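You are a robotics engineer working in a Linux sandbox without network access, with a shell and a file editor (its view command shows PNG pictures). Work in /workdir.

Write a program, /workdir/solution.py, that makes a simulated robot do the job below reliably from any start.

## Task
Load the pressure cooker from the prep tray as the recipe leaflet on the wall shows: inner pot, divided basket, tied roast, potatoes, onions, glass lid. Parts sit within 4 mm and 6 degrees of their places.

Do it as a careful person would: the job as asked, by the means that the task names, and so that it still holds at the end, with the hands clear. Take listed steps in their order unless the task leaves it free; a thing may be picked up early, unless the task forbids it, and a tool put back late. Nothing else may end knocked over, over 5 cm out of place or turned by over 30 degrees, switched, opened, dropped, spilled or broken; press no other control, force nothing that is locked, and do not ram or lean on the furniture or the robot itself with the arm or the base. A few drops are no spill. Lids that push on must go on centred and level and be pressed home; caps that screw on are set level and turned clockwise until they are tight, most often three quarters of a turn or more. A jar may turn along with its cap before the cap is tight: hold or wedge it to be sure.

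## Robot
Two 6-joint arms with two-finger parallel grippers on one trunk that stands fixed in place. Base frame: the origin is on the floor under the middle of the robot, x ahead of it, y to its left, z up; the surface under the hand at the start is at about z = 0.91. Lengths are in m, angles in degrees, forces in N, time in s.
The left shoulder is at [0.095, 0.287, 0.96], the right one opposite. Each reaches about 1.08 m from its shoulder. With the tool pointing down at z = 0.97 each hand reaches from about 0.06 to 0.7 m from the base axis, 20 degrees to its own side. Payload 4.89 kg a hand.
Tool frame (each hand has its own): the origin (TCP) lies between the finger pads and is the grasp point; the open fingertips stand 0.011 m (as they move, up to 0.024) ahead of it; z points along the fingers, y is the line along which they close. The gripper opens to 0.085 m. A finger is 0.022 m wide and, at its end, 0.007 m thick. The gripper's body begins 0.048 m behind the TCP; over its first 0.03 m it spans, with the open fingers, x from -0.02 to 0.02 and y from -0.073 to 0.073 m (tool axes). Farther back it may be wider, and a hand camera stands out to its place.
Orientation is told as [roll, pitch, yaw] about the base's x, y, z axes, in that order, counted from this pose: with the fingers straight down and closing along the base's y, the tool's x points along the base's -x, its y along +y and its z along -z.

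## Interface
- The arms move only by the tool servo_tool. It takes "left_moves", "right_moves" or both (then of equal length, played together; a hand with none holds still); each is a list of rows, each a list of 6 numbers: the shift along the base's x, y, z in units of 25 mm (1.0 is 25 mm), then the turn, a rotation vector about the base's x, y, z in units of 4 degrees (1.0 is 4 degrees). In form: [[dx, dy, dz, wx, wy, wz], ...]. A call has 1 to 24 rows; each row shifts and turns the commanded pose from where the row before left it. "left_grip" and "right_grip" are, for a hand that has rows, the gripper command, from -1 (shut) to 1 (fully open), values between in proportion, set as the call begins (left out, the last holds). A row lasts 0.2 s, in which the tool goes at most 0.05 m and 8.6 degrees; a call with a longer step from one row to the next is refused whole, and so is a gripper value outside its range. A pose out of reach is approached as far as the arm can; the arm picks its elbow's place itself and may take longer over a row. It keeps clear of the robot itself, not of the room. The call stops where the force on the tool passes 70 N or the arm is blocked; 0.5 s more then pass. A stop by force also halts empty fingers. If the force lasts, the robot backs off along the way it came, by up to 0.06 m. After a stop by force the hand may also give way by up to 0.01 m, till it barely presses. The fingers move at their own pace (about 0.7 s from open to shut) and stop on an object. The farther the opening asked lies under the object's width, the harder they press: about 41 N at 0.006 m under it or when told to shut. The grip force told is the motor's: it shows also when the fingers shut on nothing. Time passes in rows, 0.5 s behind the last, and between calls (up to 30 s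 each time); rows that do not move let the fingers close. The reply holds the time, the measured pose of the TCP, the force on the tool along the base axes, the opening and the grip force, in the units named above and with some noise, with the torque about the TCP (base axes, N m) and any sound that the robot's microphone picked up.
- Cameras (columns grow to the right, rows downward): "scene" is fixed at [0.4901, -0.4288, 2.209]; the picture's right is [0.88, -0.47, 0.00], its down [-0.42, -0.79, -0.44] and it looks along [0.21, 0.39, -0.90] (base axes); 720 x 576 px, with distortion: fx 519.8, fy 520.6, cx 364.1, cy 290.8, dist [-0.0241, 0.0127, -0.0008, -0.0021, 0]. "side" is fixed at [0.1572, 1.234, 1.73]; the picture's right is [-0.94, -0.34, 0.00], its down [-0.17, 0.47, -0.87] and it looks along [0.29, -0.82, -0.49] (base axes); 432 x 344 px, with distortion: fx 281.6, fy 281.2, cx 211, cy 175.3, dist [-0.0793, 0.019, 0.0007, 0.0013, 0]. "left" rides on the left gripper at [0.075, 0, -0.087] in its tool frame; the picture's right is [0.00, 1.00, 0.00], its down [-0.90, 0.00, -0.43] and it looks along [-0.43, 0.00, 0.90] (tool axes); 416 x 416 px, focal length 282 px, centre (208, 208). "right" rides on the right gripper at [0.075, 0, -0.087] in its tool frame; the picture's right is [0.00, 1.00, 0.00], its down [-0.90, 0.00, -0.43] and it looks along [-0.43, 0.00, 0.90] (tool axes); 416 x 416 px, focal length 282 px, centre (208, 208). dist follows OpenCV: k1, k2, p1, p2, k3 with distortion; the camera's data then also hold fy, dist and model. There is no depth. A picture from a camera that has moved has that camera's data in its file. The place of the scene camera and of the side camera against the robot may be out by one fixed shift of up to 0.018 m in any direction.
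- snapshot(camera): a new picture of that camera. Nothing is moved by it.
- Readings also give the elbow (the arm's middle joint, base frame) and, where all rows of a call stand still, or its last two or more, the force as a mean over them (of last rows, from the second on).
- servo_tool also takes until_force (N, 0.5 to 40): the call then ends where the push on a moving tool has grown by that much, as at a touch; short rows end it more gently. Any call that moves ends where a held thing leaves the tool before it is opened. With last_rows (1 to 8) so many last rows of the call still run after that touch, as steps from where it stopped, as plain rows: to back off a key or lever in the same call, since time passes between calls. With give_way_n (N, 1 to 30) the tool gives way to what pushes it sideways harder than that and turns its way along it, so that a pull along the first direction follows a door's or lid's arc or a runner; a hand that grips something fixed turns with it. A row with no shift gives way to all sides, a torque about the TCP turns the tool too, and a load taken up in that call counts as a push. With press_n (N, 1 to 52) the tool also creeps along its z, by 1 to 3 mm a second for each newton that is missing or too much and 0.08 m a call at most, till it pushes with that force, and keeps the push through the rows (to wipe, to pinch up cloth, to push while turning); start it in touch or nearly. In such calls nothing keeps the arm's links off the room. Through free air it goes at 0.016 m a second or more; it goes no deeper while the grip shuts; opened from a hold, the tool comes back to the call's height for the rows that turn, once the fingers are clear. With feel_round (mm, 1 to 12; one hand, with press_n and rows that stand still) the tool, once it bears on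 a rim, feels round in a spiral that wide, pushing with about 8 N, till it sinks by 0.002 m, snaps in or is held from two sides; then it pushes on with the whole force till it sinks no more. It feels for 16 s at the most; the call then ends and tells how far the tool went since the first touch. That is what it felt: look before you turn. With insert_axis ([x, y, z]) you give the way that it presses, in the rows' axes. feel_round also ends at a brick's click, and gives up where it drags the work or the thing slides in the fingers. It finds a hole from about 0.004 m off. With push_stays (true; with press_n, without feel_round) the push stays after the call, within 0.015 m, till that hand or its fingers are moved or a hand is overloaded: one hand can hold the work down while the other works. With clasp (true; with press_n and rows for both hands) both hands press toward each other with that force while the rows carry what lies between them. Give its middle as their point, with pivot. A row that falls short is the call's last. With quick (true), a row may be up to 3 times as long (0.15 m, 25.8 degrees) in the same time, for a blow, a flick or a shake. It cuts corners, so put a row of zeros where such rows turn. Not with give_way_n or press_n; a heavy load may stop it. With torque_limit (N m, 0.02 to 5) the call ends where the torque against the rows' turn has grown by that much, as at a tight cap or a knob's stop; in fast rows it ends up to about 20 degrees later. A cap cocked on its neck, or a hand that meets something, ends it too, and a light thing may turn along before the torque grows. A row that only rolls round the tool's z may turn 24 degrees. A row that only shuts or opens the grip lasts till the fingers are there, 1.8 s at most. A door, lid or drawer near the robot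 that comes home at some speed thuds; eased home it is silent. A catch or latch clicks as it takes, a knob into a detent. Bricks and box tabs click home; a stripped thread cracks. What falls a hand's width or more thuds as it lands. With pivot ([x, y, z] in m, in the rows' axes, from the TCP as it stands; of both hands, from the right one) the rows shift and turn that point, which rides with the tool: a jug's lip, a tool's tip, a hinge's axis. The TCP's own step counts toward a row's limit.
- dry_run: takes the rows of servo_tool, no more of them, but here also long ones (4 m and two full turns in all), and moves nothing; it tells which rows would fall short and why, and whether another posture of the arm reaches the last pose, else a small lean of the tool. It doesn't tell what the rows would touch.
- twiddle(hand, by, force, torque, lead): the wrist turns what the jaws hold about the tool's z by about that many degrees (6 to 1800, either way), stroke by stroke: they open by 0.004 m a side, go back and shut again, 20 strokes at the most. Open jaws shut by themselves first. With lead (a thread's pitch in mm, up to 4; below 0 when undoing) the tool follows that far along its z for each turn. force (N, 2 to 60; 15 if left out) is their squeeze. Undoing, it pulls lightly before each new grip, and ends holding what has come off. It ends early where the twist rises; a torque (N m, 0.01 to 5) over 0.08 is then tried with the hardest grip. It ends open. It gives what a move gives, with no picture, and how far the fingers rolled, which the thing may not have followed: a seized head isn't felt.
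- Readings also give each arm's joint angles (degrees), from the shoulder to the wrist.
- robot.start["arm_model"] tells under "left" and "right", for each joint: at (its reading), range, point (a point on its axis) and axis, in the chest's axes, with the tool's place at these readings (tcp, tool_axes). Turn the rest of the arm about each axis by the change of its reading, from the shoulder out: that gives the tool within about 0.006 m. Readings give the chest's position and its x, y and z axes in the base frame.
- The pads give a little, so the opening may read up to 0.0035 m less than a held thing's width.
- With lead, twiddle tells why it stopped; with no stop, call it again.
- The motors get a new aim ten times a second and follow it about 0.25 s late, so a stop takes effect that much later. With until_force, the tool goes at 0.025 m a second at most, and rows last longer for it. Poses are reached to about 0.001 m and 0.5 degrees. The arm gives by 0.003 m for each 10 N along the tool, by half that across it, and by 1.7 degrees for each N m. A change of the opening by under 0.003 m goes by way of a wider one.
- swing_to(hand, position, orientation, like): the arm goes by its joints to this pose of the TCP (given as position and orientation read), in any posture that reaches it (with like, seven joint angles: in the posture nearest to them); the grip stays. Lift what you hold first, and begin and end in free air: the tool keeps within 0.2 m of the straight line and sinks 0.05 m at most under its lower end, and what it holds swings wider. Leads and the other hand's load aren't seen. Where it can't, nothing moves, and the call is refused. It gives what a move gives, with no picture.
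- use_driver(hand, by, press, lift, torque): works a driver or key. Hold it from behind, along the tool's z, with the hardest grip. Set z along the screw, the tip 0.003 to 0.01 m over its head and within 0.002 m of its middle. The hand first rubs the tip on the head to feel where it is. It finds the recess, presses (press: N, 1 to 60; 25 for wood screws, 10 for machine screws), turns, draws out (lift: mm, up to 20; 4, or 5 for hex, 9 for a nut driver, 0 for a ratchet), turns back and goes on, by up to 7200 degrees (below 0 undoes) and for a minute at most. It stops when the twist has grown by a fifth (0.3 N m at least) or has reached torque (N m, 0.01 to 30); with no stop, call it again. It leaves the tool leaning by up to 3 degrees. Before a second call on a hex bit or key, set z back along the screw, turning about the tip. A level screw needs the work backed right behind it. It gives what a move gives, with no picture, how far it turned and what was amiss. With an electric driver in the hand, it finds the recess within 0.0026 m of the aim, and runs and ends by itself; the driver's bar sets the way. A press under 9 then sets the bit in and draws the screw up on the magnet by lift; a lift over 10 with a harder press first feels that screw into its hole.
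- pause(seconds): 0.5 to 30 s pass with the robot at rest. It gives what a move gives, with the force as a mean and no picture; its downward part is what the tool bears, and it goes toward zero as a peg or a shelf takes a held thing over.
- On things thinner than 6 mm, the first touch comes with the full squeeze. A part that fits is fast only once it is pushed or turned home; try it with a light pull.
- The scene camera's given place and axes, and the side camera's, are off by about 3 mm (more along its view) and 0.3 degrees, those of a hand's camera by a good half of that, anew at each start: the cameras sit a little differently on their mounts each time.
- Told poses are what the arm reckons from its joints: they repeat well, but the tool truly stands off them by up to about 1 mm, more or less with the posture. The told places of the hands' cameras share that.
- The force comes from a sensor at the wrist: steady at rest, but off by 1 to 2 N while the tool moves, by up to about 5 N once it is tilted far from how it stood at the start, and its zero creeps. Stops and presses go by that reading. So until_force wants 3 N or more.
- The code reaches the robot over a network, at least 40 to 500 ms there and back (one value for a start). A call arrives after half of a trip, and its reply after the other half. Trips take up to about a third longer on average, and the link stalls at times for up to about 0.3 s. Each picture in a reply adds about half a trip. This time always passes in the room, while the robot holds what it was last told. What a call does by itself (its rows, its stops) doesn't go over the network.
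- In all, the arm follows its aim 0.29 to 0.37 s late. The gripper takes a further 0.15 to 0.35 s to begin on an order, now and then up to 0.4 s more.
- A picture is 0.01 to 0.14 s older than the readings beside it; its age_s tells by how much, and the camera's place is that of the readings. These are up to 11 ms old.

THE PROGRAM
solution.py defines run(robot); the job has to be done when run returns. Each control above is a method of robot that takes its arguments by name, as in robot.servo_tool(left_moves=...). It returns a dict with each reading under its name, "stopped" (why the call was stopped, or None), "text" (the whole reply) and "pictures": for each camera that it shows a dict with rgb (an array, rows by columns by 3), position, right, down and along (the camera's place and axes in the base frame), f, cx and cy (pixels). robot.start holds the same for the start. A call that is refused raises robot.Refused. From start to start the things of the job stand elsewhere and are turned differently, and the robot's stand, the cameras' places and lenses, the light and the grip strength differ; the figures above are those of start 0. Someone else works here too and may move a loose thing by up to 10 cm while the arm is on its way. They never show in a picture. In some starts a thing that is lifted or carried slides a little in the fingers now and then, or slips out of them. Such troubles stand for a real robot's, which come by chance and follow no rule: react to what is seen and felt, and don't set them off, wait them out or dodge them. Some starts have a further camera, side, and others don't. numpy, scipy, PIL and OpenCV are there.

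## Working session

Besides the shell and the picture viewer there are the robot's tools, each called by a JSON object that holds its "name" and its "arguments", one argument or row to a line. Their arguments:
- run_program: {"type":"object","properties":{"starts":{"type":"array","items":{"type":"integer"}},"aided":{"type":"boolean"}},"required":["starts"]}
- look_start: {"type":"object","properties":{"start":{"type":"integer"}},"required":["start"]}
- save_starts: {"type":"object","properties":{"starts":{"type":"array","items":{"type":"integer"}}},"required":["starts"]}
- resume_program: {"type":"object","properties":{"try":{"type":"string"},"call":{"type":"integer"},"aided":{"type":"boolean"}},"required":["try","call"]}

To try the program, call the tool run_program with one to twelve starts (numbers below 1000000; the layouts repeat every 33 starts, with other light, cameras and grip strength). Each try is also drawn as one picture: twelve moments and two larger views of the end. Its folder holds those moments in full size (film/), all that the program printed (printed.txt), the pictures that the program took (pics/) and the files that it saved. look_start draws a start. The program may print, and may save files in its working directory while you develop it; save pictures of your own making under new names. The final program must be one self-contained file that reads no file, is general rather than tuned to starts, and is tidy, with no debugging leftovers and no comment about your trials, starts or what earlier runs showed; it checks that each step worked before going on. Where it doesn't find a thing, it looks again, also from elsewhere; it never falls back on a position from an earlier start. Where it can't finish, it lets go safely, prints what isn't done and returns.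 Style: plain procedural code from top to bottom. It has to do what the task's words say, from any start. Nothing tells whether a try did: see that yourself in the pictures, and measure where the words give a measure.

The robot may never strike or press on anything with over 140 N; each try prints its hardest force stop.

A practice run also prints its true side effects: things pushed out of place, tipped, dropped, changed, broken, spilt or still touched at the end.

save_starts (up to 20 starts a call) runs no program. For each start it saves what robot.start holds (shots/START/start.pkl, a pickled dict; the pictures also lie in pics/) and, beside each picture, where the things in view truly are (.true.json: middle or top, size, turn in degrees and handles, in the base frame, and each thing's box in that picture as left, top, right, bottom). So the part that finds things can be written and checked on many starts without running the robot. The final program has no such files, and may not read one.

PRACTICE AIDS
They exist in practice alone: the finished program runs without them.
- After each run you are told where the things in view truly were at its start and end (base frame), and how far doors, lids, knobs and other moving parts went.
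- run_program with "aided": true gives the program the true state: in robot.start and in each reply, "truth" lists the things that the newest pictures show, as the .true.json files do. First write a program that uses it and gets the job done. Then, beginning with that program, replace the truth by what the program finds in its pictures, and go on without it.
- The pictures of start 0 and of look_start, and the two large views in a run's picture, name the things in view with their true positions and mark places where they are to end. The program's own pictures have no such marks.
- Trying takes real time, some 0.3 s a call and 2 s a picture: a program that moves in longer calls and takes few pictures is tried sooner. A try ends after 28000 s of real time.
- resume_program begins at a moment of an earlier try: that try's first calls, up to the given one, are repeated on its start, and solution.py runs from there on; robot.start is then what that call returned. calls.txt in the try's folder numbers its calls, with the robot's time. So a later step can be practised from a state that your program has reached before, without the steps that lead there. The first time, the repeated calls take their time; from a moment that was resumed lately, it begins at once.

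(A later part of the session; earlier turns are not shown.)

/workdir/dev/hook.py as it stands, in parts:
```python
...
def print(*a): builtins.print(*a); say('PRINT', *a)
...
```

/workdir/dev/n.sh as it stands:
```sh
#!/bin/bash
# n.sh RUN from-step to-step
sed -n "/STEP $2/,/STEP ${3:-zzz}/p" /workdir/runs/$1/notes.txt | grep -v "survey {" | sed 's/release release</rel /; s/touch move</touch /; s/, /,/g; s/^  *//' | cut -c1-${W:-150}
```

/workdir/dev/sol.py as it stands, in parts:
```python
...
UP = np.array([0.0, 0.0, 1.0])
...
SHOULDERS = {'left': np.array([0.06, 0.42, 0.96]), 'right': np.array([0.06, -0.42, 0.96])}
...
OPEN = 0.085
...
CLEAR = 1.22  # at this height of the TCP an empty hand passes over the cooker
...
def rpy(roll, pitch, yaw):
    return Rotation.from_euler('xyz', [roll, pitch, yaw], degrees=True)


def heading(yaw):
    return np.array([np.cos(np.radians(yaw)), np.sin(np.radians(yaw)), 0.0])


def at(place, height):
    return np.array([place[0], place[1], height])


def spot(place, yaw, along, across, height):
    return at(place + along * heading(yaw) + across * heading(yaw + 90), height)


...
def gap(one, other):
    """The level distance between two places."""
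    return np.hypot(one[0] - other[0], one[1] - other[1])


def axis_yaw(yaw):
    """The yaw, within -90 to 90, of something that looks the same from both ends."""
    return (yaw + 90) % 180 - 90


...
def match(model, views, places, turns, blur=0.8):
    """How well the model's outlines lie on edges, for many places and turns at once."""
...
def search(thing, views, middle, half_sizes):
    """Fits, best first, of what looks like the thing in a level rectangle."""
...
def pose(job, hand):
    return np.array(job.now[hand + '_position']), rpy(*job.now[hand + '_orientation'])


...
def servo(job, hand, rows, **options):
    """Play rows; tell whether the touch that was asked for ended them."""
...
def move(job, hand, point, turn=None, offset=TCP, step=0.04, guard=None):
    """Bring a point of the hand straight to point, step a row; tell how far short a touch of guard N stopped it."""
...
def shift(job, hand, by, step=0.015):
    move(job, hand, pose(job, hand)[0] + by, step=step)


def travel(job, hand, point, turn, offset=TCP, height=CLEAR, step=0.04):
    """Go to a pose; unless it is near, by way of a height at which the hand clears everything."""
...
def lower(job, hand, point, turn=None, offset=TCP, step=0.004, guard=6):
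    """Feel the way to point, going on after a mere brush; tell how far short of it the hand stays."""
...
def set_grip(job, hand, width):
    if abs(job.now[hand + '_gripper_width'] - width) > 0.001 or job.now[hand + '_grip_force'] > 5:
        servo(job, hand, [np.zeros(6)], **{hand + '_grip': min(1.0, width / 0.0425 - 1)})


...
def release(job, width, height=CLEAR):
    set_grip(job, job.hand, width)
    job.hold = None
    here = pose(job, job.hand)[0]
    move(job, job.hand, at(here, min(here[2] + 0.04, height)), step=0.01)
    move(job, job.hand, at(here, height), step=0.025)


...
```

{"name": "resume_program", "arguments": {
  "try": "016_start3",
  "call": 382,
  "aided": true
}}

```text
start 3: the program ran to its end; ended at 1215 s after 114 calls; force stops 0; side effects: glass lid is still touched; picture: runs/021_start3/film.png
truly, at the start (base frame, m): inner pot middle [0.48, 0.415, 0.992], turned -82.0 degrees; roasting basket middle [0.418, 0.085, 0.979], turned 24.0 degrees; basket divider middle [0.45, -0.063, 0.955], turned -90.0 degrees; basket divider middle [0.45, -0.108, 0.955], turned -90.0 degrees; tied roast middle [0.45, -0.181, 0.942], turned 2.0 degrees; red potato middle [0.405, -0.266, 0.935], turned -90.0 degrees; white onion middle [0.495, -0.265, 0.936], turned -90.0 degrees; red potato middle [0.524, -0.476, 0.931], turned -32.0 degrees; white onion middle [0.496, -0.333, 0.936], turned -20.0 degrees; glass lid middle [0.754, 0.356, 0.935], turned -90.0 degrees; minus key middle [0.61, 0.109, 1.068], slid to -0.0 (shut 0.0, open 0.002); plus key middle [0.607, 0.022, 1.068], slid to -0.0 (shut 0.0, open 0.002); rice key middle [0.61, 0.101, 1.022], slid to -0.0 (shut 0.0, open 0.002); meat key middle [0.608,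 0.066, 1.022], slid to -0.0 (shut 0.0, open 0.002); steam key middle [0.607, 0.03, 1.022], slid to -0.0 (shut 0.0, open 0.002); sear key middle [0.61, 0.101, 0.993], slid to -0.0 (shut 0.0, open 0.002)
truly, at the end (base frame, m): inner pot middle [0.763, 0.059, 1.078], turned -79.0 degrees; roasting basket middle [0.766, 0.06, 1.065], turned 90.0 degrees; basket divider middle [0.767, 0.096, 1.055], turned -90.0 degrees; basket divider middle [0.768, 0.025, 1.055], turned -90.0 degrees; tied roast middle [0.762, 0.06, 1.042], turned 2.0 degrees; red potato middle [0.792, -0.004, 1.035], turned -157.0 degrees; white onion middle [0.792, 0.121, 1.036], turned -80.0 degrees; red potato middle [0.735, 0.0, 1.035], turned -143.0 degrees; white onion middle [0.738, 0.125, 1.036], turned 89.0 degrees; glass lid middle [0.764, 0.059, 1.186], turned -77.0 degrees; pressure cooker middle [0.765, 0.06, 1.031], turned -92.0 degrees; meat key middle [0.608, 0.066, 1.022], slid to -0.0 (shut 0.0, open 0.002); steam key middle [0.607, 0.03, 1.022], slid to -0.0 (shut 0.0, open 0.002); rice key middle [0.61, 0.102, 1.022], slid to -0.0 (shut 0.0, open 0.002); slow key middle [0.608, 0.066, 0.993], slid to -0.0 (shut 0.0, open 0.002); warm key middle [0.607, 0.03, 0.993], slid to -0.0 (shut 0.0, open 0.002)
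truly, parts that move: minus key slides from 0 (shut) to 2 (open) mm: -0 at the start, -0 to -0 on the way, -0 at the end; plus key slides from 0 (shut) to 2 (open) mm: -0 at the start, -0 to -0 on the way, -0 at the end; rice key slides from 0 (shut) to 2 (open) mm: -0 at the start, -0 to -0 on the way, -0 at the end; meat key slides from 0 (shut) to 2 (open) mm: -0 at the start, -0 to -0 on the way, -0 at the end; steam key slides from 0 (shut) to 2 (open) mm: -0 at the start, -0 to -0 on the way, -0 at the end; sear key slides from 0 (shut) to 2 (open) mm: -0 at the start, -0 to -0 on the way, -0 at the end; slow key slides from 0 (shut) to 2 (open) mm: -0 at the start, -0 to -0 on the way, -0 at the end; warm key slides from 0 (shut) to 2 (open) mm: -0 at the start, -0 to -0 on the way, -0 at the end
```

```bash
cd /workdir && cat runs/021_start3/notes.txt | sed 's/, /,/g'
```

```text
slide give 0 1.5 0 1.2125 1.2104 [1.3,-25.0,34.5] [1.2,-4.9,2.0] [0.763,0.06,1.183] 2 -80.0 [0.764,0.06] -81.0 None
slide give 0 -1.5 0 1.212 1.2106 [-1.7,-24.9,34.7] [-1.6,0.3,2.3] [0.764,0.058,1.183] 2 -81.0 [0.764,0.06] -81.0 None
slide give 1.5 0 0 1.2112 1.2073 [0.5,-26.4,34.9] [-1.7,-2.1,3.4] [0.765,0.059,1.18] 1 -80.0 [0.765,0.059] -81.0 None
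slide give -1.5 1 0 1.212 1.2106 [0.7,-24.7,34.8] [2.0,-2.0,2.8] [0.763,0.059,1.184] 2 -80.0 [0.765,0.06] -81.0 None
slide give 0 0 2.5 1.2119 1.2099 [0.3,-25.6,37.0] [0.3,-3.4,3.0] [0.765,0.059,1.183] 2 -78.0 [0.766,0.059] -81.0 None
slide give 0 0 -2.5 1.2116 1.2102 [-1.6,-25.7,32.8] [-1.8,-0.6,2.3] [0.766,0.059,1.183] 2 -83.0 [0.766,0.059] -81.0 None
slide give 0 0 4.5 1.2119 1.211 [-0.3,-25.0,39.1] [-0.6,-3.1,4.5] [0.766,0.059,1.184] 2 -76.0 [0.766,0.059] -81.0 None
slide 0 1.5 0 1.2111 1.211 [0.4,-25.2,34.5] [0.0,-4.4,5.0] [0.765,0.06,1.184] 2 -80.0 [0.766,0.059] -81.0 None
slide 0 -1.5 0 1.2121 1.2111 [-1.2,-25.3,34.7] [-4.8,0.9,2.7] [0.767,0.058,1.184] 2 -81.0 [0.767,0.06] -80.0 None
slide 1.5 0 0 1.2106 1.2066 [0.2,-24.8,35.6] [-5.2,-4.2,3.0] [0.767,0.06,1.179] 0 -80.0 [0.767,0.06] -80.0 None
slide -1.5 1 0 1.2119 1.2112 [0.4,-25.1,35.9] [2.7,-6.2,2.7] [0.766,0.06,1.184] 2 -79.0 [0.768,0.06] -80.0 None
slide 0 0 2.5 1.2117 1.2098 [0.1,-25.4,38.1] [-0.6,-1.0,2.3] [0.768,0.06,1.183] 2 -77.0 [0.768,0.06] -80.0 None
slide 0 0 -2.5 1.2121 1.2112 [-0.9,-24.6,33.8] [-2.5,0.2,2.4] [0.768,0.06,1.184] 2 -83.0 [0.768,0.061] -80.0 None
slide 0 0 4.5 1.2118 1.2108 [0.7,-25.1,39.6] [-0.1,-2.8,3.2] [0.768,0.061,1.184] 2 -76.0 [0.768,0.061] -80.0 None
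spiral 0 1.5 0 1.212 1.2063 [-0.3,-25.1,35.8] [1.0,0.5,2.8] [0.767,0.062,1.179] 0 -81.0 [0.767,0.062] -80.0 None
spiral 0 -1.5 0 1.212 1.2062 [0.0,-25.1,35.7] [-1.1,0.5,2.5] [0.767,0.061,1.179] 0 -81.0 [0.767,0.061] -80.0 None
spiral 1.5 0 0 1.2084 1.2062 [-0.1,-24.8,35.8] [2.7,-1.1,2.8] [0.767,0.061,1.179] 0 -81.0 [0.767,0.061] -80.0 None
spiral -1.5 1 0 1.2119 1.2064 [-0.1,-25.2,35.8] [0.7,-3.2,2.4] [0.765,0.06,1.179] 0 -81.0 [0.765,0.06] -81.0 None
spiral 0 0 2.5 1.2091 1.2062 [-0.1,-24.8,37.3] [1.7,-0.7,3.0] [0.764,0.059,1.179] 0 -80.0 [0.764,0.059] -80.0 None
spiral 0 0 -2.5 1.2118 1.2107 [-0.8,-25.0,33.5] [1.4,2.7,3.1] [0.763,0.059,1.183] 1 -84.0 [0.764,0.059] -80.0 None
spiral 0 0 4.5 1.2102 1.2091 [-0.5,-25.0,40.4] [0.4,0.6,2.7] [0.763,0.059,1.182] 1 -77.0 [0.763,0.059] -79.0 None
```

```bash
cd /workdir && for r in 0 3 21; do echo "== $r"; W=160 dev/n.sh 016_start$r 'basket' 'left divider' | head -24; done; W=160 dev/n.sh 016_start0 'roast' | head -30; grep -n "def .*basket" -A32 dev/job2.py | head -70
```

```text
== 0
#46 STEP basket t138
#49 close left basket score 0.93 err [-1.1,-2.3,-1.0] yaw 0.1 TRUE [-321.0,37.0,979.0] y97 t0
#52 grasp<put_basket basket score 0.81 last 0.78 err [-0.5,-1.6,-1.0] yaw -0.1 TRUE [-321.0,37.0,979.0] y97 t0
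#55 shut t160 p[-410.0,24.0,1054.6] o[0.2,0.3,-82.9] F[1.2,0.4,0.1] w0.0080 g41 
#64 rel put_basket t191 p[-83.0,0.6,1149.2] o[-3.1,0.0,-92.0] F[1.8,-1.3,-1.6] w0.0080 g41 
#72 see_basket<basket_placed basket score 0.87 err [-0.9,-2.1,0.0] yaw -0.3 TRUE [1.0,-1.0,1065.0] y88 t0
#72 STEP left divider t209
== 3
#74 STEP basket t187
#77 close left basket score 1.03 err [-1.9,-1.2,-1.0] yaw -0.1 TRUE [-347.0,25.0,979.0] y24 t0
#80 grasp<put_basket basket score 0.96 last 0.93 err [-1.2,-1.0,-1.0] yaw 0.1 TRUE [-347.0,25.0,979.0] y24 t0
#83 shut t204 p[-385.7,106.7,1054.1] o[0.0,-0.1,24.0] F[0.4,0.1,1.1] w0.0080 g29 
#91 rel put_basket t232 p[-82.9,2.5,1148.6] o[3.1,0.1,87.7] F[0.6,0.1,-1.1] w0.0080 g29 
#99 see_basket<basket_placed basket score 0.89 err [-0.8,-0.5,0.0] yaw 0.0 TRUE [3.0,1.0,1065.0] y88 t0
#102 touch lower<slide t258 p[-88.3,3.3,1179.1] o[0.0,-0.1,88.0] F[0.5,-0.8,1.7] w0.0184 g0 
#103 touch lower<slide t260 p[-88.3,3.4,1179.1] o[0.0,-0.1,88.0] F[-0.1,-0.2,1.1] w0.0184 g1 
#103 rel slide<basket_placed t260 p[-88.3,3.4,1179.1] o[0.0,-0.1,88.0] F[-0.1,-0.2,1.1] w0.0184 g1 
#111 see_basket<basket_placed basket score 0.88 err [-0.8,-0.9,0.0] yaw -0.3 TRUE [3.0,1.0,1065.0] y88 t0
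#114 touch lower<slide t285 p[-87.9,3.8,1179.2] o[0.1,0.0,87.9] F[0.0,-0.1,1.8] w0.0180 g0 
#115 touch lower<slide t286 p[-88.3,3.8,1179.3] o[0.1,0.0,87.9] F[-0.1,-0.1,1.6] w0.0180 g0 
#115 rel slide<basket_placed t286 p[-88.3,3.8,1179.3] o[0.1,0.0,87.9] F[-0.1,-0.1,1.6] w0.0180 g0 
#123 see_basket<basket_placed basket score 0.87 err [-0.8,-0.9,0.0] yaw -0.7 TRUE [3.0,1.0,1065.0] y88 t0
#126 touch lower<slide t312 p[-87.8,4.3,1179.2] o[-0.1,0.3,87.1] F[0.3,-0.1,2.1] w0.0180 g0 
#127 touch lower<slide t313 p[-87.9,4.4,1179.3] o[-0.2,0.3,87.1] F[0.4,-0.1,0.2] w0.0180 g1 
#127 rel slide<basket_placed t313 p[-87.9,4.4,1179.3] o[-0.2,0.3,87.1] F[0.4,-0.1,0.2] w0.0180 g1 
#135 see_basket<basket_placed basket score 0.87 err [-0.6,-0.9,0.0] yaw -0.8 TRUE [3.0,1.0,1065.0] y88 t0
#135 STEP left divider t330
== 21
#73 STEP basket t183
#76 close left basket score 0.79 err [-1.4,0.0,1.0] yaw 1.3 TRUE [-333.0,108.0,977.0] y-91 t2
#79 grasp<put_basket basket score 0.76 last 0.84 err [-0.6,-0.8,1.0] yaw -2.1 TRUE [-333.0,108.0,977.0] y-91 t2
#82 shut t202 p[-423.4,111.2,1055.5] o[-0.1,-0.1,-93.1] F[1.0,0.1,0.7] w0.0080 g40 
#87 touch lower<put_basket t219 p[-107.6,12.8,1304.4] o[7.4,-2.5,-92.7] F[1.7,-0.3,-1.6] w0.0083 g39 
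#88 touch lower<put_basket t220 p[-107.2,11.4,1303.6] o[7.0,-2.5,-93.0] F[1.8,-1.8,-1.2] w0.0083 g40 
PRINT basket: the basket catches on the pot
#92 touch lower<let_go t234 p[-424.2,111.5,1061.1] o[-0.2,0.1,-93.1] F[0.8,0.0,-1.1] w0.0080 g40 
#93 touch lower<let_go t235 p[-424.3,111.6,1061.3] o[-0.2,0.1,-93.1] F[1.1,0.2,-1.1] w0.0080 g40 
#93 rel let_go t235 p[-424.3,111.6,1061.3] o[-0.2,0.1,-93.1] F[1.1,0.2,-1.1] w0.0080 g40 
#102 see_basket<basket_placed basket score 0.60 err [321.5,-103.0,88.0] yaw -0.2 TRUE [-335.0,105.0,977.0] y-93 t2
#105 touch lower<slide t263 p[-104.3,6.6,1185.0] o[-0.2,-0.1,86.9] F[-0.1,0.3,1.4] w0.0184 g0 
#106 touch lower<slide t264 p[-104.3,6.7,1185.0] o[-0.2,-0.1,86.9] F[0.1,0.1,1.4] w0.0184 g1 
#106 rel slide<basket_placed t264 p[-104.3,6.7,1185.0] o[-0.2,-0.1,86.9] F[0.1,0.1,1.4] w0.0184 g1 
#114 see_basket<basket_placed basket score 0.59 err [321.2,-102.7,88.0] yaw -2.2 TRUE [-335.0,105.0,977.0] y-93 t2
#117 touch lower<slide t290 p[-103.7,10.3,1185.0] o[-0.3,0.0,84.6] F[-0.2,0.3,1.2] w0.0184 g0 
#118 touch lower<slide t291 p[-103.9,10.3,1184.9] o[-0.3,0.0,84.6] F[0.2,0.5,1.5] w0.0184 g0 
#118 rel slide<basket_placed t291 p[-103.9,10.3,1184.9] o[-0.3,0.0,84.6] F[0.2,0.5,1.5] w0.0184 g0 
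#126 see_basket<basket_placed basket score 0.61 err [321.4,-102.8,88.0] yaw -0.5 TRUE [-335.0,105.0,977.0] y-93 t2
#129 touch lower<slide t315 p[-103.7,7.8,1185.0] o[0.0,0.0,86.4] F[1.0,-0.1,1.4] w0.0184 g0 
#130 touch lower<slide t316 p[-103.7,7.7,1185.0] o[0.1,0.0,86.4] F[1.1,0.5,1.7] w0.0184 g0 
#130 rel slide<basket_placed t316 p[-103.7,7.7,1185.0] o[0.1,0.0,86.4] F[1.1,0.5,1.7] w0.0184 g0 
#138 see_basket<basket_placed basket score 0.62 err [321.0,-103.0,88.0] yaw -7.2 TRUE [-335.0,105.0,977.0] y-93 t2
PRINT basket: not seen in its place
#118 STEP roast t326
#121 close left roast score 0.82 err [-1.6,-1.7,0.0] yaw -0.9 TRUE [-312.0,-267.0,942.0] y2 t0
#123 grasp<put_roast roast score 0.74 last 0.66 err [-1.6,-1.7,0.0] yaw -0.9 TRUE [-312.0,-267.0,942.0] y2 t0
#126 shut t345 p[-350.4,-269.6,956.3] o[-0.3,-0.2,0.8] F[2.3,-0.4,1.8] w0.0560 g21 
#132 put_roast roast score 0.10 err [74.7,-3.4,-7.5] yaw -0.1 TRUE [-76.0,0.0,1182.0] y178 t155
#134 touch lower<put_roast t368 p[-34.0,-2.7,1128.5] o[0.0,0.0,-2.2] F[0.9,-0.6,-3.8] w0.0536 g11 
#135 touch lower<put_roast t370 p[-34.2,-2.5,1126.7] o[0.0,0.1,-2.2] F[1.6,-0.7,-4.1] w0.0536 g11 
#136 touch lower<put_roast t372 p[-35.0,-3.0,1124.7] o[0.3,0.1,-2.2] F[1.6,-0.7,-4.5] w0.0536 g10 
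#137 touch lower<put_roast t373 p[-33.2,-2.6,1122.0] o[0.3,0.2,-2.2] F[1.4,-0.9,-2.7] w0.0536 g11 
PRINT roast: the roast does not pass between the dividers
#142 touch lower<let_go t395 p[-350.4,-269.0,961.3] o[0.2,0.2,1.0] F[1.5,-0.2,-2.7] w0.0536 g11 
#143 touch lower<let_go t396 p[-350.3,-269.0,961.3] o[0.1,0.2,1.0] F[1.8,-0.5,-3.0] w0.0536 g11 
#143 rel let_go t396 p[-350.3,-269.0,961.3] o[0.1,0.2,1.0] F[1.8,-0.5,-3.0] w0.0536 g11 
#152 see_basket<roast_placed basket score 0.94 err [-0.8,-1.4,0.0] yaw -0.2 TRUE [-4.0,-2.0,1065.0] y88 t0
#152 roast_placed roast score 0.08 err [379.9,257.9,96.0] yaw -1.2 TRUE [-393.0,-261.0,946.0] y179 t144
PRINT roast: not seen in its place
#157 close left roast score 0.51 err [1.4,-0.9,-4.0] yaw -2.4 TRUE [-393.0,-261.0,946.0] y179 t144
#159 grasp<put_roast roast score 0.44 last 0.37 err [1.3,-0.9,-4.0] yaw -2.4 TRUE [-393.0,-261.0,946.0] y179 t144
PRINT roast: the roast is no longer where it was seen
#159 rel let_go t433 p[-428.5,-259.8,1026.0] o[0.4,0.2,-3.2] F[1.5,0.0,-1.1] w0.0851 g0 
#163 close left roast score 0.51 err [1.1,-0.6,-4.0] yaw -2.1 TRUE [-393.0,-261.0,946.0] y179 t144
#165 grasp<put_roast roast score 0.44 last 0.38 err [1.1,-0.8,-4.0] yaw -2.4 TRUE [-393.0,-261.0,946.0] y179 t144
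PRINT roast: the roast is no longer where it was seen
#165 rel let_go t446 p[-428.5,-259.2,1026.0] o[-0.1,0.0,-3.1] F[1.3,0.7,0.2] w0.0851 g0 
#169 close left roast score 0.51 err [1.2,-0.9,-4.0] yaw -2.3 TRUE [-393.0,-261.0,946.0] y179 t144
#171 grasp<put_roast roast score 0.44 last 0.38 err [1.2,-0.7,-4.0] yaw -2.6 TRUE [-393.0,-261.0,946.0] y179 t144
PRINT roast: the roast is no longer where it was seen
#171 rel let_go t459 p[-428.5,-259.5,1025.8] o[-0.1,0.1,-3.3] F[1.7,-0.3,-0.3] w0.0851 g0 
#175 close left roast score 0.50 err [1.0,-0.6,-4.0] yaw -1.9 TRUE [-393.0,-261.0,946.0] y179 t144
#177 grasp<put_roast roast score 0.43 last 0.37 err [1.0,-0.8,-4.0] yaw -2.1 TRUE [-393.0,-261.0,946.0] y179 t144
57:def basket():
58-    p=at(seen('roasting basket')[0],0.98); rise(L,1.3); view(L,p,0.27,el=80); snap(L,'basket')
59-    for k in range(3):
60-        t=true('roasting basket')[0]; p=at(t['centre'],t['foot_top_z'][0]+0.13+0.003*bool(t['tilt'])); a=wrap(t['yaw']+90,180)
61-        s=1 if a<0 else -1
62-        R=rpy(0,0,a+90*s); T=p-0.090*heading(a)+[0,0,0.024-0.014]
63-        go(L,T+[0,0,0.06],R,left_grip=G(0.035)); snap(L,'basket pre'); u=true('roasting basket')[0]
64-        if np.linalg.norm(np.array(u['centre'])-t['centre'])<0.003: break
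65-        print('MOVED')
66-    go(L,T,until_force=8,step=0.005); brief(L,'basket at'); grip(L,0,2); brief(L,'shut'); inhand(L,'roasting basket','basket shut')
67-    held(L,go(L,pose(L)[0]+[0,0,0.04],step=0.01)); inhand(L,'roasting basket','basket held')
68-    held(L,rise(L,1.33,step=0.025)); R=rpy(0,0,S['psi']+90*s); held(L,go(L,spot(-0.33,0,1.33),R,step=0.025))
69-    off=inhand(L,'roasting basket','basket held',-0.065)
70-    held(L,go(L,at(S['c'],1.19),off=off,step=0.025)); brief(L,'over'); inhand(L,'roasting basket','basket over')
71-    go(L,at(S['c'],1.075),off=off,step=0.005,until_force=6); brief(L,'in')
72-    go(L,spot(-0.001,0,1.05),rpy(0,3,0)*R,off=off,step=0.005,until_force=6); brief(L,'in')
73-    go(L,spot(-0.001,0,1.0),off=off,step=0.003,until_force=3); brief(L,'in'); snap(L,'basket in'); true('roasting basket')
74-    go(L,pose(L)[0]+[0,0,0.002]); grip(L,0.015,2); brief(L,'open')
75-    go(L,pose(L)[0]+[0,0,0.04],step=0.01); peek('basket placed'); t=S['b']=true('roasting basket')[0]; print('   RES basket',np.array(t['centre'][:2])-S['c'][:2],wrap(t['yaw']+92,180)); true('inner pot')
76-def rel(t):
77-    b=S['b']; ba=wrap(b['yaw']+90,180); d=np.array(t['centre'])-b['centre']; return np.array([d@heading(ba),d@heading(ba+90),t['centre'][2]])
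78-def divider(p,side):
79-    rise(L,1.23); go(L,[p[0],p[1],1.23]); view(L,at(p,0.98),0.2,el=75); snap(L,'divider')
80-    pitch=next((t for t in range(9) if stretch(L,spot(0,side*0.035,1.155),rpy(0,-t,0))<0.806),9)
81-    for k in range(3):
82-        t=true('basket divider',p)[0]; p=at(t['centre'],t['foot_top_z'][1]); a=wrap(t['yaw']+90,180)
83-        R=rpy(0,-pitch,a); T=p+R.apply([0,0,0.024-0.017])
84-        go(L,T+[0,0,0.05],R,left_grip=G(0.03)); snap(L,'divider pre'); u=true('basket divider',p)[0]
85-        if np.linalg.norm(np.array(u['centre'])-t['centre'])<0.003: break
86-        print('MOVED')
87-    go(L,T,until_force=8,step=0.005); brief(L,'div at'); grip(L,0,2); inhand(L,'basket divider','divider shut')
88-    held(L,go(L,pose(L)[0]+[0,0,0.03],step=0.01)); held(L,rise(L,1.29,step=0.03)); off=inhand(L,'basket divider','divider held',-0.041)
89-    b=S['b']; ba=wrap(b['yaw']+90,180); q=np.array(b['centre'])+side*0.035*heading(ba+90)
```

```bash
cd /workdir && grep -n "^def roast" -A24 dev/job2.py | cut -c1-230; grep -h -i "roast" runs/011_start{3,6,21}/notes.txt runs/011_start{3,6,21}/printed.txt 2>/dev/null | cut -c1-200 | head -24; grep -h "RES roast" runs/011_*/*.txt
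```

```text
94:def roast():
95-    p=seen('tied roast')[0]; rise(L,1.23); go(L,[p[0],p[1],1.23]); view(L,p,0.22,el=75); snap(L,'roast')
96-    for k in range(3):
97-        t=true('tied roast')[0]; p=np.array(t['centre']); a=wrap(t['yaw'],180)
98-        R=rpy(0,-22,a); T=p-0.035*heading(a)+R.apply([0,0,0.019-0.005])
99-        go(L,T+R.apply([0,0,0.07]),R); snap(L,'roast pre'); u=true('tied roast')[0]
100-        if np.linalg.norm(np.array(u['centre'])-t['centre'])<0.003: break
101-        print('MOVED')
102-    S['relay']=p
103-    go(L,T,until_force=8,step=0.005); brief(L,'roast at')
104-    for w in (0.052,0.0512,0.0504):
105-        grip(L,w,2); brief(L,'shut')
106-        if S['now']['left_grip_force']>17: break
107-    inhand(L,'tied roast','roast shut')
108-    held(L,go(L,pose(L)[0]+[0,0,0.03],step=0.01)); held(L,rise(L,1.23,step=0.025)); off=inhand(L,'tied roast','roast held')
109-    b=S['b']; ba=wrap(b['yaw']+90,180); q=np.array(b['centre'])+0.003*heading(ba)
110-    held(L,go(L,at(q,1.215),rpy(0,-22,ba),off=off,step=0.025)); brief(L,'over'); inhand(L,'tied roast','roast over')
111-    go(L,at(q,1.19),off=off,step=0.015); go(L,at(q,1.135),rpy(0,0,ba),off=off,step=0.015); inhand(L,'tied roast','roast low')
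112-    go(L,at(q,1.04),off=off,step=0.003,until_force=5); brief(L,'in'); snap(L,'roast in'); true('tied roast')
113-    go(L,pose(L)[0]+[0,0,0.003]); grip(L,0.064,2); brief(L,'open'); go(L,pose(L)[0]+[0,0,0.05],step=0.015); peek('roast placed'); S['b']=true('roasting basket')[0]; t=true('tied roast')[0]; print('   RES roast',rel(t),t['yaw']
114-def pickveg(h,name,p):
115-    rise(h,1.2); go(h,[p[0],p[1],1.2],rpy(0,0,0)); view(h,p,0.22,el=70); snap(h,'veg')
116-    for k in range(3):
117-        t=true(name,p)[0]; p=np.array(t['centre']); nb=[np.array(x['centre'])-p for x in S['truth'] if x['name'] in('red potato','white onion') and x is not t]
118-        yaw=max(range(-75,76,15),key=lambda a:min([0.06]+[np.linalg.norm(n-s*0.038*heading(a+90)) for n in nb for s in(1,-1)])-1e-5*abs(a))
      TRUE roasting basket [0.418, 0.085, 0.979] yaw 24.0 tilt 0 [0.914, 1.044]
      TRUE roasting basket [0.418, 0.085, 0.979] yaw 24.0 tilt 0 [0.914, 1.044]
      TRUE roasting basket [0.418, 0.085, 0.979] yaw 24.0 tilt 0 [0.914, 1.044]
      TRUE roasting basket [0.417, 0.087, 1.017] yaw 24.0 tilt 1 [0.95, 1.084]
      TRUE roasting basket [0.523, 0.068, 1.254] yaw 88.0 tilt 1 [1.186, 1.321]
      TRUE roasting basket [0.757, 0.059, 1.254] yaw 88.0 tilt 6 [1.178, 1.329]
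      TRUE roasting basket [0.768, 0.06, 1.089] yaw 88.0 tilt 4 [1.017, 1.162]
      TRUE roasting basket [0.76, 0.06, 1.065] yaw 88.0 tilt 0 [1.0, 1.13]
      TRUE roasting basket [0.76, 0.06, 1.065] yaw 88.0 tilt 0 [1.0, 1.13]
      TRUE roasting basket [0.761, 0.06, 1.065] yaw 88.0 tilt 0 [1.0, 1.13]
      TRUE tied roast [0.45, -0.181, 0.942] yaw 2.0 tilt 0 [0.914, 0.97]
      TRUE tied roast [0.45, -0.181, 0.942] yaw 2.0 tilt 0 [0.914, 0.97]
#133 roast at t 284.5 p [0.4101, -0.1834, 0.9553] o [0.2, -22.3, 1.7] err [ 0.3 -1.   0.3] F [0.9, -1.0, 0.0] T [0.14, 0.13, 0.05] w 0.0853 0.1 []
      TRUE tied roast [0.45, -0.182, 0.942] yaw 2.0 tilt 0 [0.914, 0.97]
   OFF roast shut [ 0.032   0.0001 -0.0283] w 0.056 17.5
      TRUE tied roast [0.451, -0.182, 1.215] yaw 2.0 tilt 0 [1.186, 1.243]
   OFF roast held [ 0.0327 -0.0001 -0.0283] w 0.0555 17.7
      TRUE tied roast [0.764, 0.061, 1.215] yaw -1.0 tilt 0 [1.187, 1.244]
   OFF roast over [ 0.0322  0.0009 -0.0288] w 0.0555 17.8
      TRUE tied roast [0.764, 0.061, 1.135] yaw -1.0 tilt 23 [1.083, 1.187]
   OFF roast low [ 0.032   0.001  -0.0288] w 0.0555 17.3
      TRUE tied roast [0.764, 0.06, 1.087] yaw -1.0 tilt 23 [1.035, 1.139]
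      TRUE roasting basket [0.76, 0.06, 1.065] yaw 88.0 tilt 0 [1.0, 1.13]
      TRUE tied roast [0.747, 0.063, 1.042] yaw -3.0 tilt 0 [1.014, 1.07]
   RES roast [-0.0141  0.0025  1.042 ] 177.0 0
   RES roast [-0.014  -0.0007  1.042 ] -2.0 0
   RES roast [-0.017  -0.0006  1.042 ] -4.0 0
   RES roast [-0.015   0.0017  1.042 ] 1.0 0
   RES roast [-0.0149 -0.0045  1.042 ] -2.0 0
   RES roast [-0.0131  0.0025  1.042 ] -3.0 0
   RES roast [-0.002  -0.0001  1.042 ] -3.0 0
   RES roast [-0.0131  0.0025  1.042 ] 0.0 0
   RES roast [-0.0151  0.0025  1.042 ] -3.0 0
```

```bash
cd /workdir && cat > dev/x2.py <<'EOF'

def run(robot):
    job = SimpleNamespace(robot=robot, now=robot.start, hand='left', hold=None, surveys=0, leads={}, cooker=None,
                          turns={hand: rpy(*robot.start[hand + '_orientation']) for hand in SHOULDERS}, mounts={}, counter={})
    f = open('notes.txt', 'w')
    def see():
        out = robot.snapshot(camera='left'); t = out['truth']; t = t if isinstance(t, list) else t['things']
        return {x['name']: x for x in t}['tied roast']
    travel(job, 'left', np.array([0.38, 0.04, 1.05]), rpy(0, 0, 0))
    for pitch, depth, off, force in ((0, .014, .037, 17), (-22, .014, .035, 17), (0, .014, .034, 17), (0, .014, .030, 17), (0, .014, .024, 17), (0, .010, .035, 17), (0, .005, .035, 17), (0, .017, .035, 17), (-8, .014, .035, 17), (0, .014, .035, 22), (0, .014, .037, 17)):
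        R = see(); c = np.array(R['centre']); yaw = axis_yaw(R['yaw']); turn = rpy(0, pitch, yaw)
        p = c - off * heading(yaw); o = -depth * UP
        move(job, 'left', p + 0.05 * UP, turn, o); set_grip(job, 'left', OPEN)
        move(job, 'left', p, turn, o, step=0.01)
        for width in np.arange(0.052, 0.0485, -0.0005):
            servo(job, 'left', np.zeros((2, 6)), left_grip=width / 0.0425 - 1)
            if job.now['left_grip_force'] > force: break
        s = '%s w%.4f g%.0f' % ((pitch, depth, off, force), job.now['left_gripper_width'], job.now['left_grip_force'])
        shift(job, 'left', 0.025 * UP, step=0.01); a = see()
        shift(job, 'left', 0.04 * heading(90), step=0.025); shift(job, 'left', -0.04 * heading(90), step=0.025)
        job.now = robot.pause(seconds=10); b = see()
        print(s, 'tilt', a['tilt'], b['tilt'], a['foot_top_z'], b['foot_top_z'], job.now['left_gripper_width'], job.now['left_force'], job.now['left_torque'], file=f, flush=True)
        lower(job, 'left', p + 0.001 * UP, turn, o, guard=8)
        release(job, OPEN, 1.03)
EOF
cat dev/sol.py dev/x2.py > solution.py
```

```text
(no output)
```

{"name": "resume_program", "arguments": {
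  "try": "016_start0",
  "call": 118,
  "aided": true
}}

```text
start 0: the program ran to its end; ended at 728 s after 160 calls; force stops 0; side effects: none; picture: runs/022_start0/film.png
truly, at the start (base frame, m): inner pot middle [0.426, 0.654, 0.992], turned -82.0 degrees; roasting basket middle [0.394, 0.347, 0.979], turned 97.0 degrees; basket divider middle [0.404, 0.161, 0.955], turned -90.0 degrees; basket divider middle [0.404, 0.116, 0.955], turned -90.0 degrees; tied roast middle [0.403, 0.043, 0.942], turned 2.0 degrees; red potato middle [0.358, -0.041, 0.935], turned -90.0 degrees; white onion middle [0.448, -0.042, 0.936], turned -90.0 degrees; red potato middle [0.358, -0.109, 0.935], turned -40.0 degrees; white onion middle [0.434, -0.257, 0.932], turned -104.0 degrees; glass lid middle [0.704, 0.606, 0.935], turned -90.0 degrees; minus key middle [0.56, 0.359, 1.068], slid to -0.0 (shut 0.0, open 0.002); plus key middle [0.557, 0.272, 1.068], slid to -0.0 (shut 0.0, open 0.002); rice key middle [0.56, 0.351, 1.022], slid to -0.0 (shut 0.0, open 0.002); meat key middle [0.558, 0.316, 1.022], slid to -0.0 (shut 0.0, open 0.002); steam key middle [0.557, 0.28, 1.022], slid to -0.0 (shut 0.0, open 0.002); sear key middle [0.56, 0.351, 0.993], slid to -0.0 (shut 0.0, open 0.002)
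truly, at the end (base frame, m): inner pot middle [0.715, 0.309, 1.078], turned -81.0 degrees; roasting basket middle [0.716, 0.308, 1.065], turned 88.0 degrees; basket divider middle [0.719, 0.342, 1.055], turned -92.0 degrees; basket divider middle [0.716, 0.272, 1.055], turned -92.0 degrees; tied roast middle [0.406, 0.045, 0.942], turned 2.0 degrees; red potato middle [0.358, -0.041, 0.935], turned -90.0 degrees; white onion middle [0.448, -0.042, 0.936], turned -90.0 degrees; red potato middle [0.358, -0.109, 0.935], turned -40.0 degrees; white onion middle [0.434, -0.257, 0.932], turned -104.0 degrees; glass lid middle [0.704, 0.606, 0.935], turned -90.0 degrees; prep tray middle [0.404, 0.131, 0.921], turned -90.0 degrees; rice paddle middle [0.568, -0.112, 0.915], turned -87.0 degrees; pressure lid middle [0.765, -0.055, 0.954], turned -70.0 degrees; pressure cooker middle [0.715, 0.31, 1.031], turned -92.0 degrees
truly, parts that move: minus key slides from 0 (shut) to 2 (open) mm: -0 at the start, -0 to -0 on the way, -0 at the end; plus key slides from 0 (shut) to 2 (open) mm: -0 at the start, -0 to -0 on the way, -0 at the end; rice key slides from 0 (shut) to 2 (open) mm: -0 at the start, -0 to -0 on the way, -0 at the end; meat key slides from 0 (shut) to 2 (open) mm: -0 at the start, -0 to -0 on the way, -0 at the end; steam key slides from 0 (shut) to 2 (open) mm: -0 at the start, -0 to -0 on the way, -0 at the end; sear key slides from 0 (shut) to 2 (open) mm: -0 at the start, -0 to -0 on the way, -0 at the end; box near outer flap turns from 0 (shut) to 150 (open) degrees: 6.4 at the start, 6.4 to 6.4 on the way, 6.4 at the end; box front inner flap turns from 0 (shut) to 150 (open) degrees: -0 at the start, -0 to -0 on the way, -0 at the end
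```

```bash
cd /workdir && cat runs/022_start0/notes.txt | sed 's/, /,/g'
```

```text
(0,0.014,0.037,17) w0.0560 g20 tilt 15 16 [0.911,1.004] [0.91,1.004] 0.0556 [0.3,-0.2,-4.2] [0.02,0.2,0.0]
(-22,0.014,0.035,17) w0.0556 g22 tilt 0 0 [0.938,0.994] [0.938,0.994] 0.0556 [1.2,0.5,-4.0] [-0.07,0.26,-0.01]
(0,0.014,0.034,17) w0.0556 g19 tilt 0 0 [0.938,0.995] [0.937,0.994] 0.0556 [1.7,-0.4,-3.9] [0.06,0.38,0.01]
(0,0.014,0.03,17) w0.0556 g19 tilt 1 0 [0.938,0.995] [0.939,0.995] 0.0556 [1.5,0.5,-4.0] [-0.09,0.33,0.02]
(0,0.014,0.024,17) w0.0556 g18 tilt 0 0 [0.938,0.995] [0.938,0.995] 0.0556 [1.2,-0.4,-4.4] [0.04,0.28,0.0]
(0,0.01,0.035,17) w0.0556 g19 tilt 1 0 [0.938,0.995] [0.938,0.995] 0.0556 [0.8,-0.2,-3.9] [0.01,0.26,-0.01]
(0,0.005,0.035,17) w0.0556 g18 tilt 0 0 [0.937,0.994] [0.937,0.994] 0.0553 [1.4,0.4,-4.2] [-0.06,0.35,-0.01]
(0,0.017,0.035,17) w0.0556 g20 tilt 1 1 [0.937,0.995] [0.938,0.996] 0.0556 [1.3,-0.2,-3.2] [0.01,0.3,0.01]
(-8,0.014,0.035,17) w0.0560 g18 tilt 1 0 [0.937,0.994] [0.937,0.994] 0.0556 [1.5,0.5,-4.0] [-0.08,0.33,-0.01]
(0,0.014,0.035,22) w0.0553 g24 tilt 0 0 [0.938,0.995] [0.938,0.995] 0.0549 [1.9,0.4,-4.8] [-0.07,0.41,-0.01]
(0,0.014,0.037,17) w0.0553 g19 tilt 0 0 [0.938,0.995] [0.938,0.995] 0.0553 [1.6,0.4,-4.2] [-0.09,0.36,0.01]
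```

```bash
cd /workdir && cat > dev/x2.py <<'EOF'

def run(robot):
    job = SimpleNamespace(robot=robot, now=robot.start, hand='left', hold=None, surveys=0, leads={}, cooker=None,
                          turns={hand: rpy(*robot.start[hand + '_orientation']) for hand in SHOULDERS}, mounts={}, counter={})
    def see(n='tied roast'):
        out = robot.snapshot(camera='left'); t = out['truth']; t = t if isinstance(t, list) else t['things']
        if n is None: return [(x['name'][:9], x['centre'], x['yaw'], x['tilt']) for x in t if x['name'] in ('tied roast', 'basket divider', 'roasting basket')]
        return {x['name']: x for x in t}[n]
    travel(job, 'left', np.array([0.38, 0.04, 1.05]), rpy(0, 0, 0))
    depth, off, force = 0.016, OFF, 17
    R = see(); c = np.array(R['centre']); yaw = axis_yaw(R['yaw']); turn = rpy(0, 0, yaw)
    p = c - off * heading(yaw); o = -depth * UP
    move(job, 'left', p + 0.05 * UP, turn, o); set_grip(job, 'left', OPEN)
    move(job, 'left', p, turn, o, step=0.01)
    for width in np.arange(0.052, 0.0485, -0.0005):
        servo(job, 'left', np.zeros((2, 6)), left_grip=width / 0.0425 - 1)
        if job.now['left_grip_force'] > force: break
    shift(job, 'left', 0.03 * UP, step=0.01); move(job, 'left', at(p, 1.235), step=0.025)
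    b = np.array([0.7165, 0.3075, 0]); turn = rpy(0, 0, -2)
    move(job, 'left', spot(b, -2, -off, 0, 1.235), turn, step=0.025)
    move(job, 'left', spot(b, -2, -off, 0, 1.15), turn, step=0.015)
    print(lower(job, 'left', spot(b, -2, -off, 0, 1.092), turn), job.now['left_position'], see(None))
    shift(job, 'left', 0.001 * UP)
    for w in (0.0535, 0.0565, 0.064):
        job.now = robot.servo_tool(left_moves=[[0] * 6] * 5, left_grip=w / 0.0425 - 1)
        print(job.now['left_gripper_width'], job.now['left_grip_force'], [l for l in job.now['text'].split('\n') if 'hud' in l or 'ound' in l], see(None)[-1:])
    release(job, 0.064); print(see(None))
EOF
(cat dev/sol.py; echo "OFF=0.0"; cat dev/x2.py) > solution.py
```

```text
(no output)
```

{"name": "resume_program", "arguments": {
  "try": "016_start0",
  "call": 118,
  "aided": true
}}

```text
start 0: the program ran to its end; ended at 382 s after 24 calls; force stops 0; side effects: none; picture: runs/023_start0/film.png
truly, at the start (base frame, m): inner pot middle [0.426, 0.654, 0.992], turned -82.0 degrees; roasting basket middle [0.394, 0.347, 0.979], turned 97.0 degrees; basket divider middle [0.404, 0.161, 0.955], turned -90.0 degrees; basket divider middle [0.404, 0.116, 0.955], turned -90.0 degrees; tied roast middle [0.403, 0.043, 0.942], turned 2.0 degrees; red potato middle [0.358, -0.041, 0.935], turned -90.0 degrees; white onion middle [0.448, -0.042, 0.936], turned -90.0 degrees; red potato middle [0.358, -0.109, 0.935], turned -40.0 degrees; white onion middle [0.434, -0.257, 0.932], turned -104.0 degrees; glass lid middle [0.704, 0.606, 0.935], turned -90.0 degrees; minus key middle [0.56, 0.359, 1.068], slid to -0.0 (shut 0.0, open 0.002); plus key middle [0.557, 0.272, 1.068], slid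 to -0.0 (shut 0.0, open 0.002); rice key middle [0.56, 0.351, 1.022], slid to -0.0 (shut 0.0, open 0.002); meat key middle [0.558, 0.316, 1.022], slid to -0.0 (shut 0.0, open 0.002); steam key middle [0.557, 0.28, 1.022], slid to -0.0 (shut 0.0, open 0.002); sear key middle [0.56, 0.351, 0.993], slid to -0.0 (shut 0.0, open 0.002)
truly, at the end (base frame, m): inner pot middle [0.715, 0.309, 1.078], turned -81.0 degrees; roasting basket middle [0.716, 0.308, 1.065], turned 88.0 degrees; basket divider middle [0.718, 0.342, 1.055], turned -92.0 degrees; basket divider middle [0.716, 0.272, 1.055], turned -92.0 degrees; tied roast middle [0.716, 0.308, 1.042], turned -2.0 degrees; red potato middle [0.358, -0.041, 0.935], turned -90.0 degrees; white onion middle [0.448, -0.042, 0.936], turned -90.0 degrees; red potato middle [0.358, -0.109, 0.935], turned -40.0 degrees; white onion middle [0.434, -0.257, 0.932], turned -104.0 degrees; glass lid middle [0.704, 0.606, 0.935], turned -90.0 degrees; pressure cooker middle [0.715, 0.31, 1.031], turned -92.0 degrees; cooker cord middle [0.981, 0.178, 0.918]; pressure lid middle [0.765, -0.055, 0.954], turned -70.0 degrees
truly, parts that move: minus key slides from 0 (shut) to 2 (open) mm: -0 at the start, -0 to -0 on the way, -0 at the end; plus key slides from 0 (shut) to 2 (open) mm: -0 at the start, -0 to -0 on the way, -0 at the end; rice key slides from 0 (shut) to 2 (open) mm: -0 at the start, -0 to -0 on the way, -0 at the end; meat key slides from 0 (shut) to 2 (open) mm: -0 at the start, -0 to -0 on the way, -0 at the end; steam key slides from 0 (shut) to 2 (open) mm: -0 at the start, -0 to -0 on the way, -0 at the end; sear key slides from 0 (shut) to 2 (open) mm: -0 at the start, -0 to -0 on the way, -0 at the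 end; steam valve turns from 0 (shut) to 60 (open) degrees: 0 at the start, 0 to 0 on the way, 0 at the end
0.023704219033749918 [0.7169, 0.3073, 1.1157] [('roasting ', [0.716, 0.308, 1.065], 88.0, 0), ('basket di', [0.718, 0.342, 1.055], -92.0, 0), ('basket di', [0.716, 0.272, 1.055], -92.0, 0), ('tied roas', [0.717, 0.308, 1.099], -2.0, 0)]
0.056 14.5 [] [('tied roas', [0.716, 0.309, 1.099], -2.0, 0)]
0.057 0.1 [] [('tied roas', [0.716, 0.308, 1.042], -2.0, 0)]
0.064 0.2 [] [('tied roas', [0.716, 0.308, 1.042], -2.0, 0)]
[('roasting ', [0.716, 0.308, 1.065], 88.0, 0), ('basket di', [0.718, 0.342, 1.055], -92.0, 0), ('basket di', [0.716, 0.272, 1.055], -92.0, 0), ('tied roas', [0.716, 0.308, 1.042], -2.0, 0)]
```

```bash
cd /workdir && python3 - <<'EOF'
import glob,re,numpy as np
for f in sorted(glob.glob('runs/01[01]_*/*.txt')):
    if 'calls' in f: continue
    first=None; out=[]
    for l in open(f):
        m=re.match(r'\s*OFF (\w+) (\w+) \[(.*?)\] w ([\d.]+) ([\d.]+)',l)
        if m:
            v=np.array(m[3].split(),float)
            if m[2]=='shut': first=v; rep=False
            elif first is not None and np.linalg.norm(v-first)>0.003 and not rep and m[1] not in('pot',):
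                out.append('%s %s d=%s w%s'%(m[1],m[2],np.round((v-first)*1000).astype(int).tolist(),m[4])); rep=True
        if re.search('LOST|left the|thud|Exception|slip',l): out.append(l.strip()[:110])
    if out: print(f.split('/')[1],out)
EOF
```

```text
010_start1 ['STOP stopped in row 7 (left hand): the held thing left the tool; the commanded pose is now the measured one']
010_start2 ['STOP stopped in row 6 (left hand): the held thing left the tool; the commanded pose is now the measured one']
011_start1 ['STOP stopped in row 7 (left hand): the held thing left the tool; the commanded pose is now the', "LOST [('inner pot', [0.714, 0.36, 1.078], 0), ('roasting basket', [0.407, 0.452, 0.977], 2), ('basket divider'", "if S['now'][h+'_gripper_width']<0.004 or st and 'left the tool' in st: snap(h,'lost'); snap('scene','lost'); p"]
011_start13 ['divider held d=[1, 1, -4] w0.008']
011_start17 ['basket held d=[0, 2, -3] w0.0081']
011_start24 ["LOST [('inner pot', [0.428, 0.459, 0.992], 0), ('roasting basket', [0.46, 0.143, 0.977], 2), ('basket divider'", "if S['now'][h+'_gripper_width']<0.004 or st and 'left the tool' in st: snap(h,'lost'); snap('scene','lost'); p"]
011_start31 ['basket held d=[1, 2, -3] w0.0081']
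011_start6 ['basket held d=[0, -1, -9] w0.008', 'divider held d=[0, 1, -4] w0.008', 'veg over d=[4, 1, 1] w0.0436']
011_start8 ["LOST [('inner pot', [0.34, 0.162, 1.078], 52), ('roasting basket', [0.35, 0.132, 0.964], 18), ('basket divider", "if S['now'][h+'_gripper_width']<0.004 or st and 'left the tool' in st: snap(h,'lost'); snap('scene','lost'); p"]
```

```bash
cd /workdir && cat > dev/x3.py <<'EOF'

def run(robot):
    job = SimpleNamespace(robot=robot, now=robot.start, hand='left', hold=None, surveys=0, leads={}, cooker=None,
                          turns={hand: rpy(*robot.start[hand + '_orientation']) for hand in SHOULDERS}, mounts={}, counter={})
    b = np.array([0.768, 0.061, 0]); byaw = -2.0
    def see(tag):
        out = robot.snapshot(camera='left'); t = out['truth']; t = t if isinstance(t, list) else t['things']
        loc = lambda c: (rpy(0, 0, -byaw).apply(np.array(c) - b) * 1000).round().astype(int).tolist()
        print(tag, loc(job.now['left_position']), job.now['left_gripper_width'], [(loc(x['centre']), int(x['yaw']), x['tilt']) for x in t if x['name'] in ('red potato', 'white onion') and x['centre'][2] > 1.0])
        return t
    t = see('start'); tcp, turn = pose(job, 'left')
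    c = min([np.array(x['centre']) for x in t if x['name'] == 'red potato'], key=lambda c: gap(c, tcp))
    off = turn.inv().apply(c - tcp); print(off)
    side, end = -1, -1
    roll, pitch = -4 * end * side, -7
    shift(job, 'left', 0.03 * UP, step=0.01); move(job, 'left', at(tcp, CLEAR), step=0.025)
    place = spot(b, byaw, 0.025 * end, 0.063 * side, 1.058)
    move(job, 'left', at(place, 1.205), rpy(roll, pitch, byaw + side * (90 - 20 * end)), off, step=0.03)
    move(job, 'left', at(place, 1.13), offset=off, step=0.015)
    print(lower(job, 'left', place, offset=off, guard=5)); see('low')
    job.now = robot.servo_tool(left_moves=[[0] * 6], left_grip=0.052 / 0.0425 - 1); see('open')
    job.now = robot.pause(seconds=1); see('wait')
    shift(job, 'left', 0.02 * UP, step=0.01); see('up')
    shift(job, 'left', 0.06 * UP, step=0.01); see('up')
EOF
cat dev/sol.py dev/x3.py > solution.py
```

```text
(no output)
```

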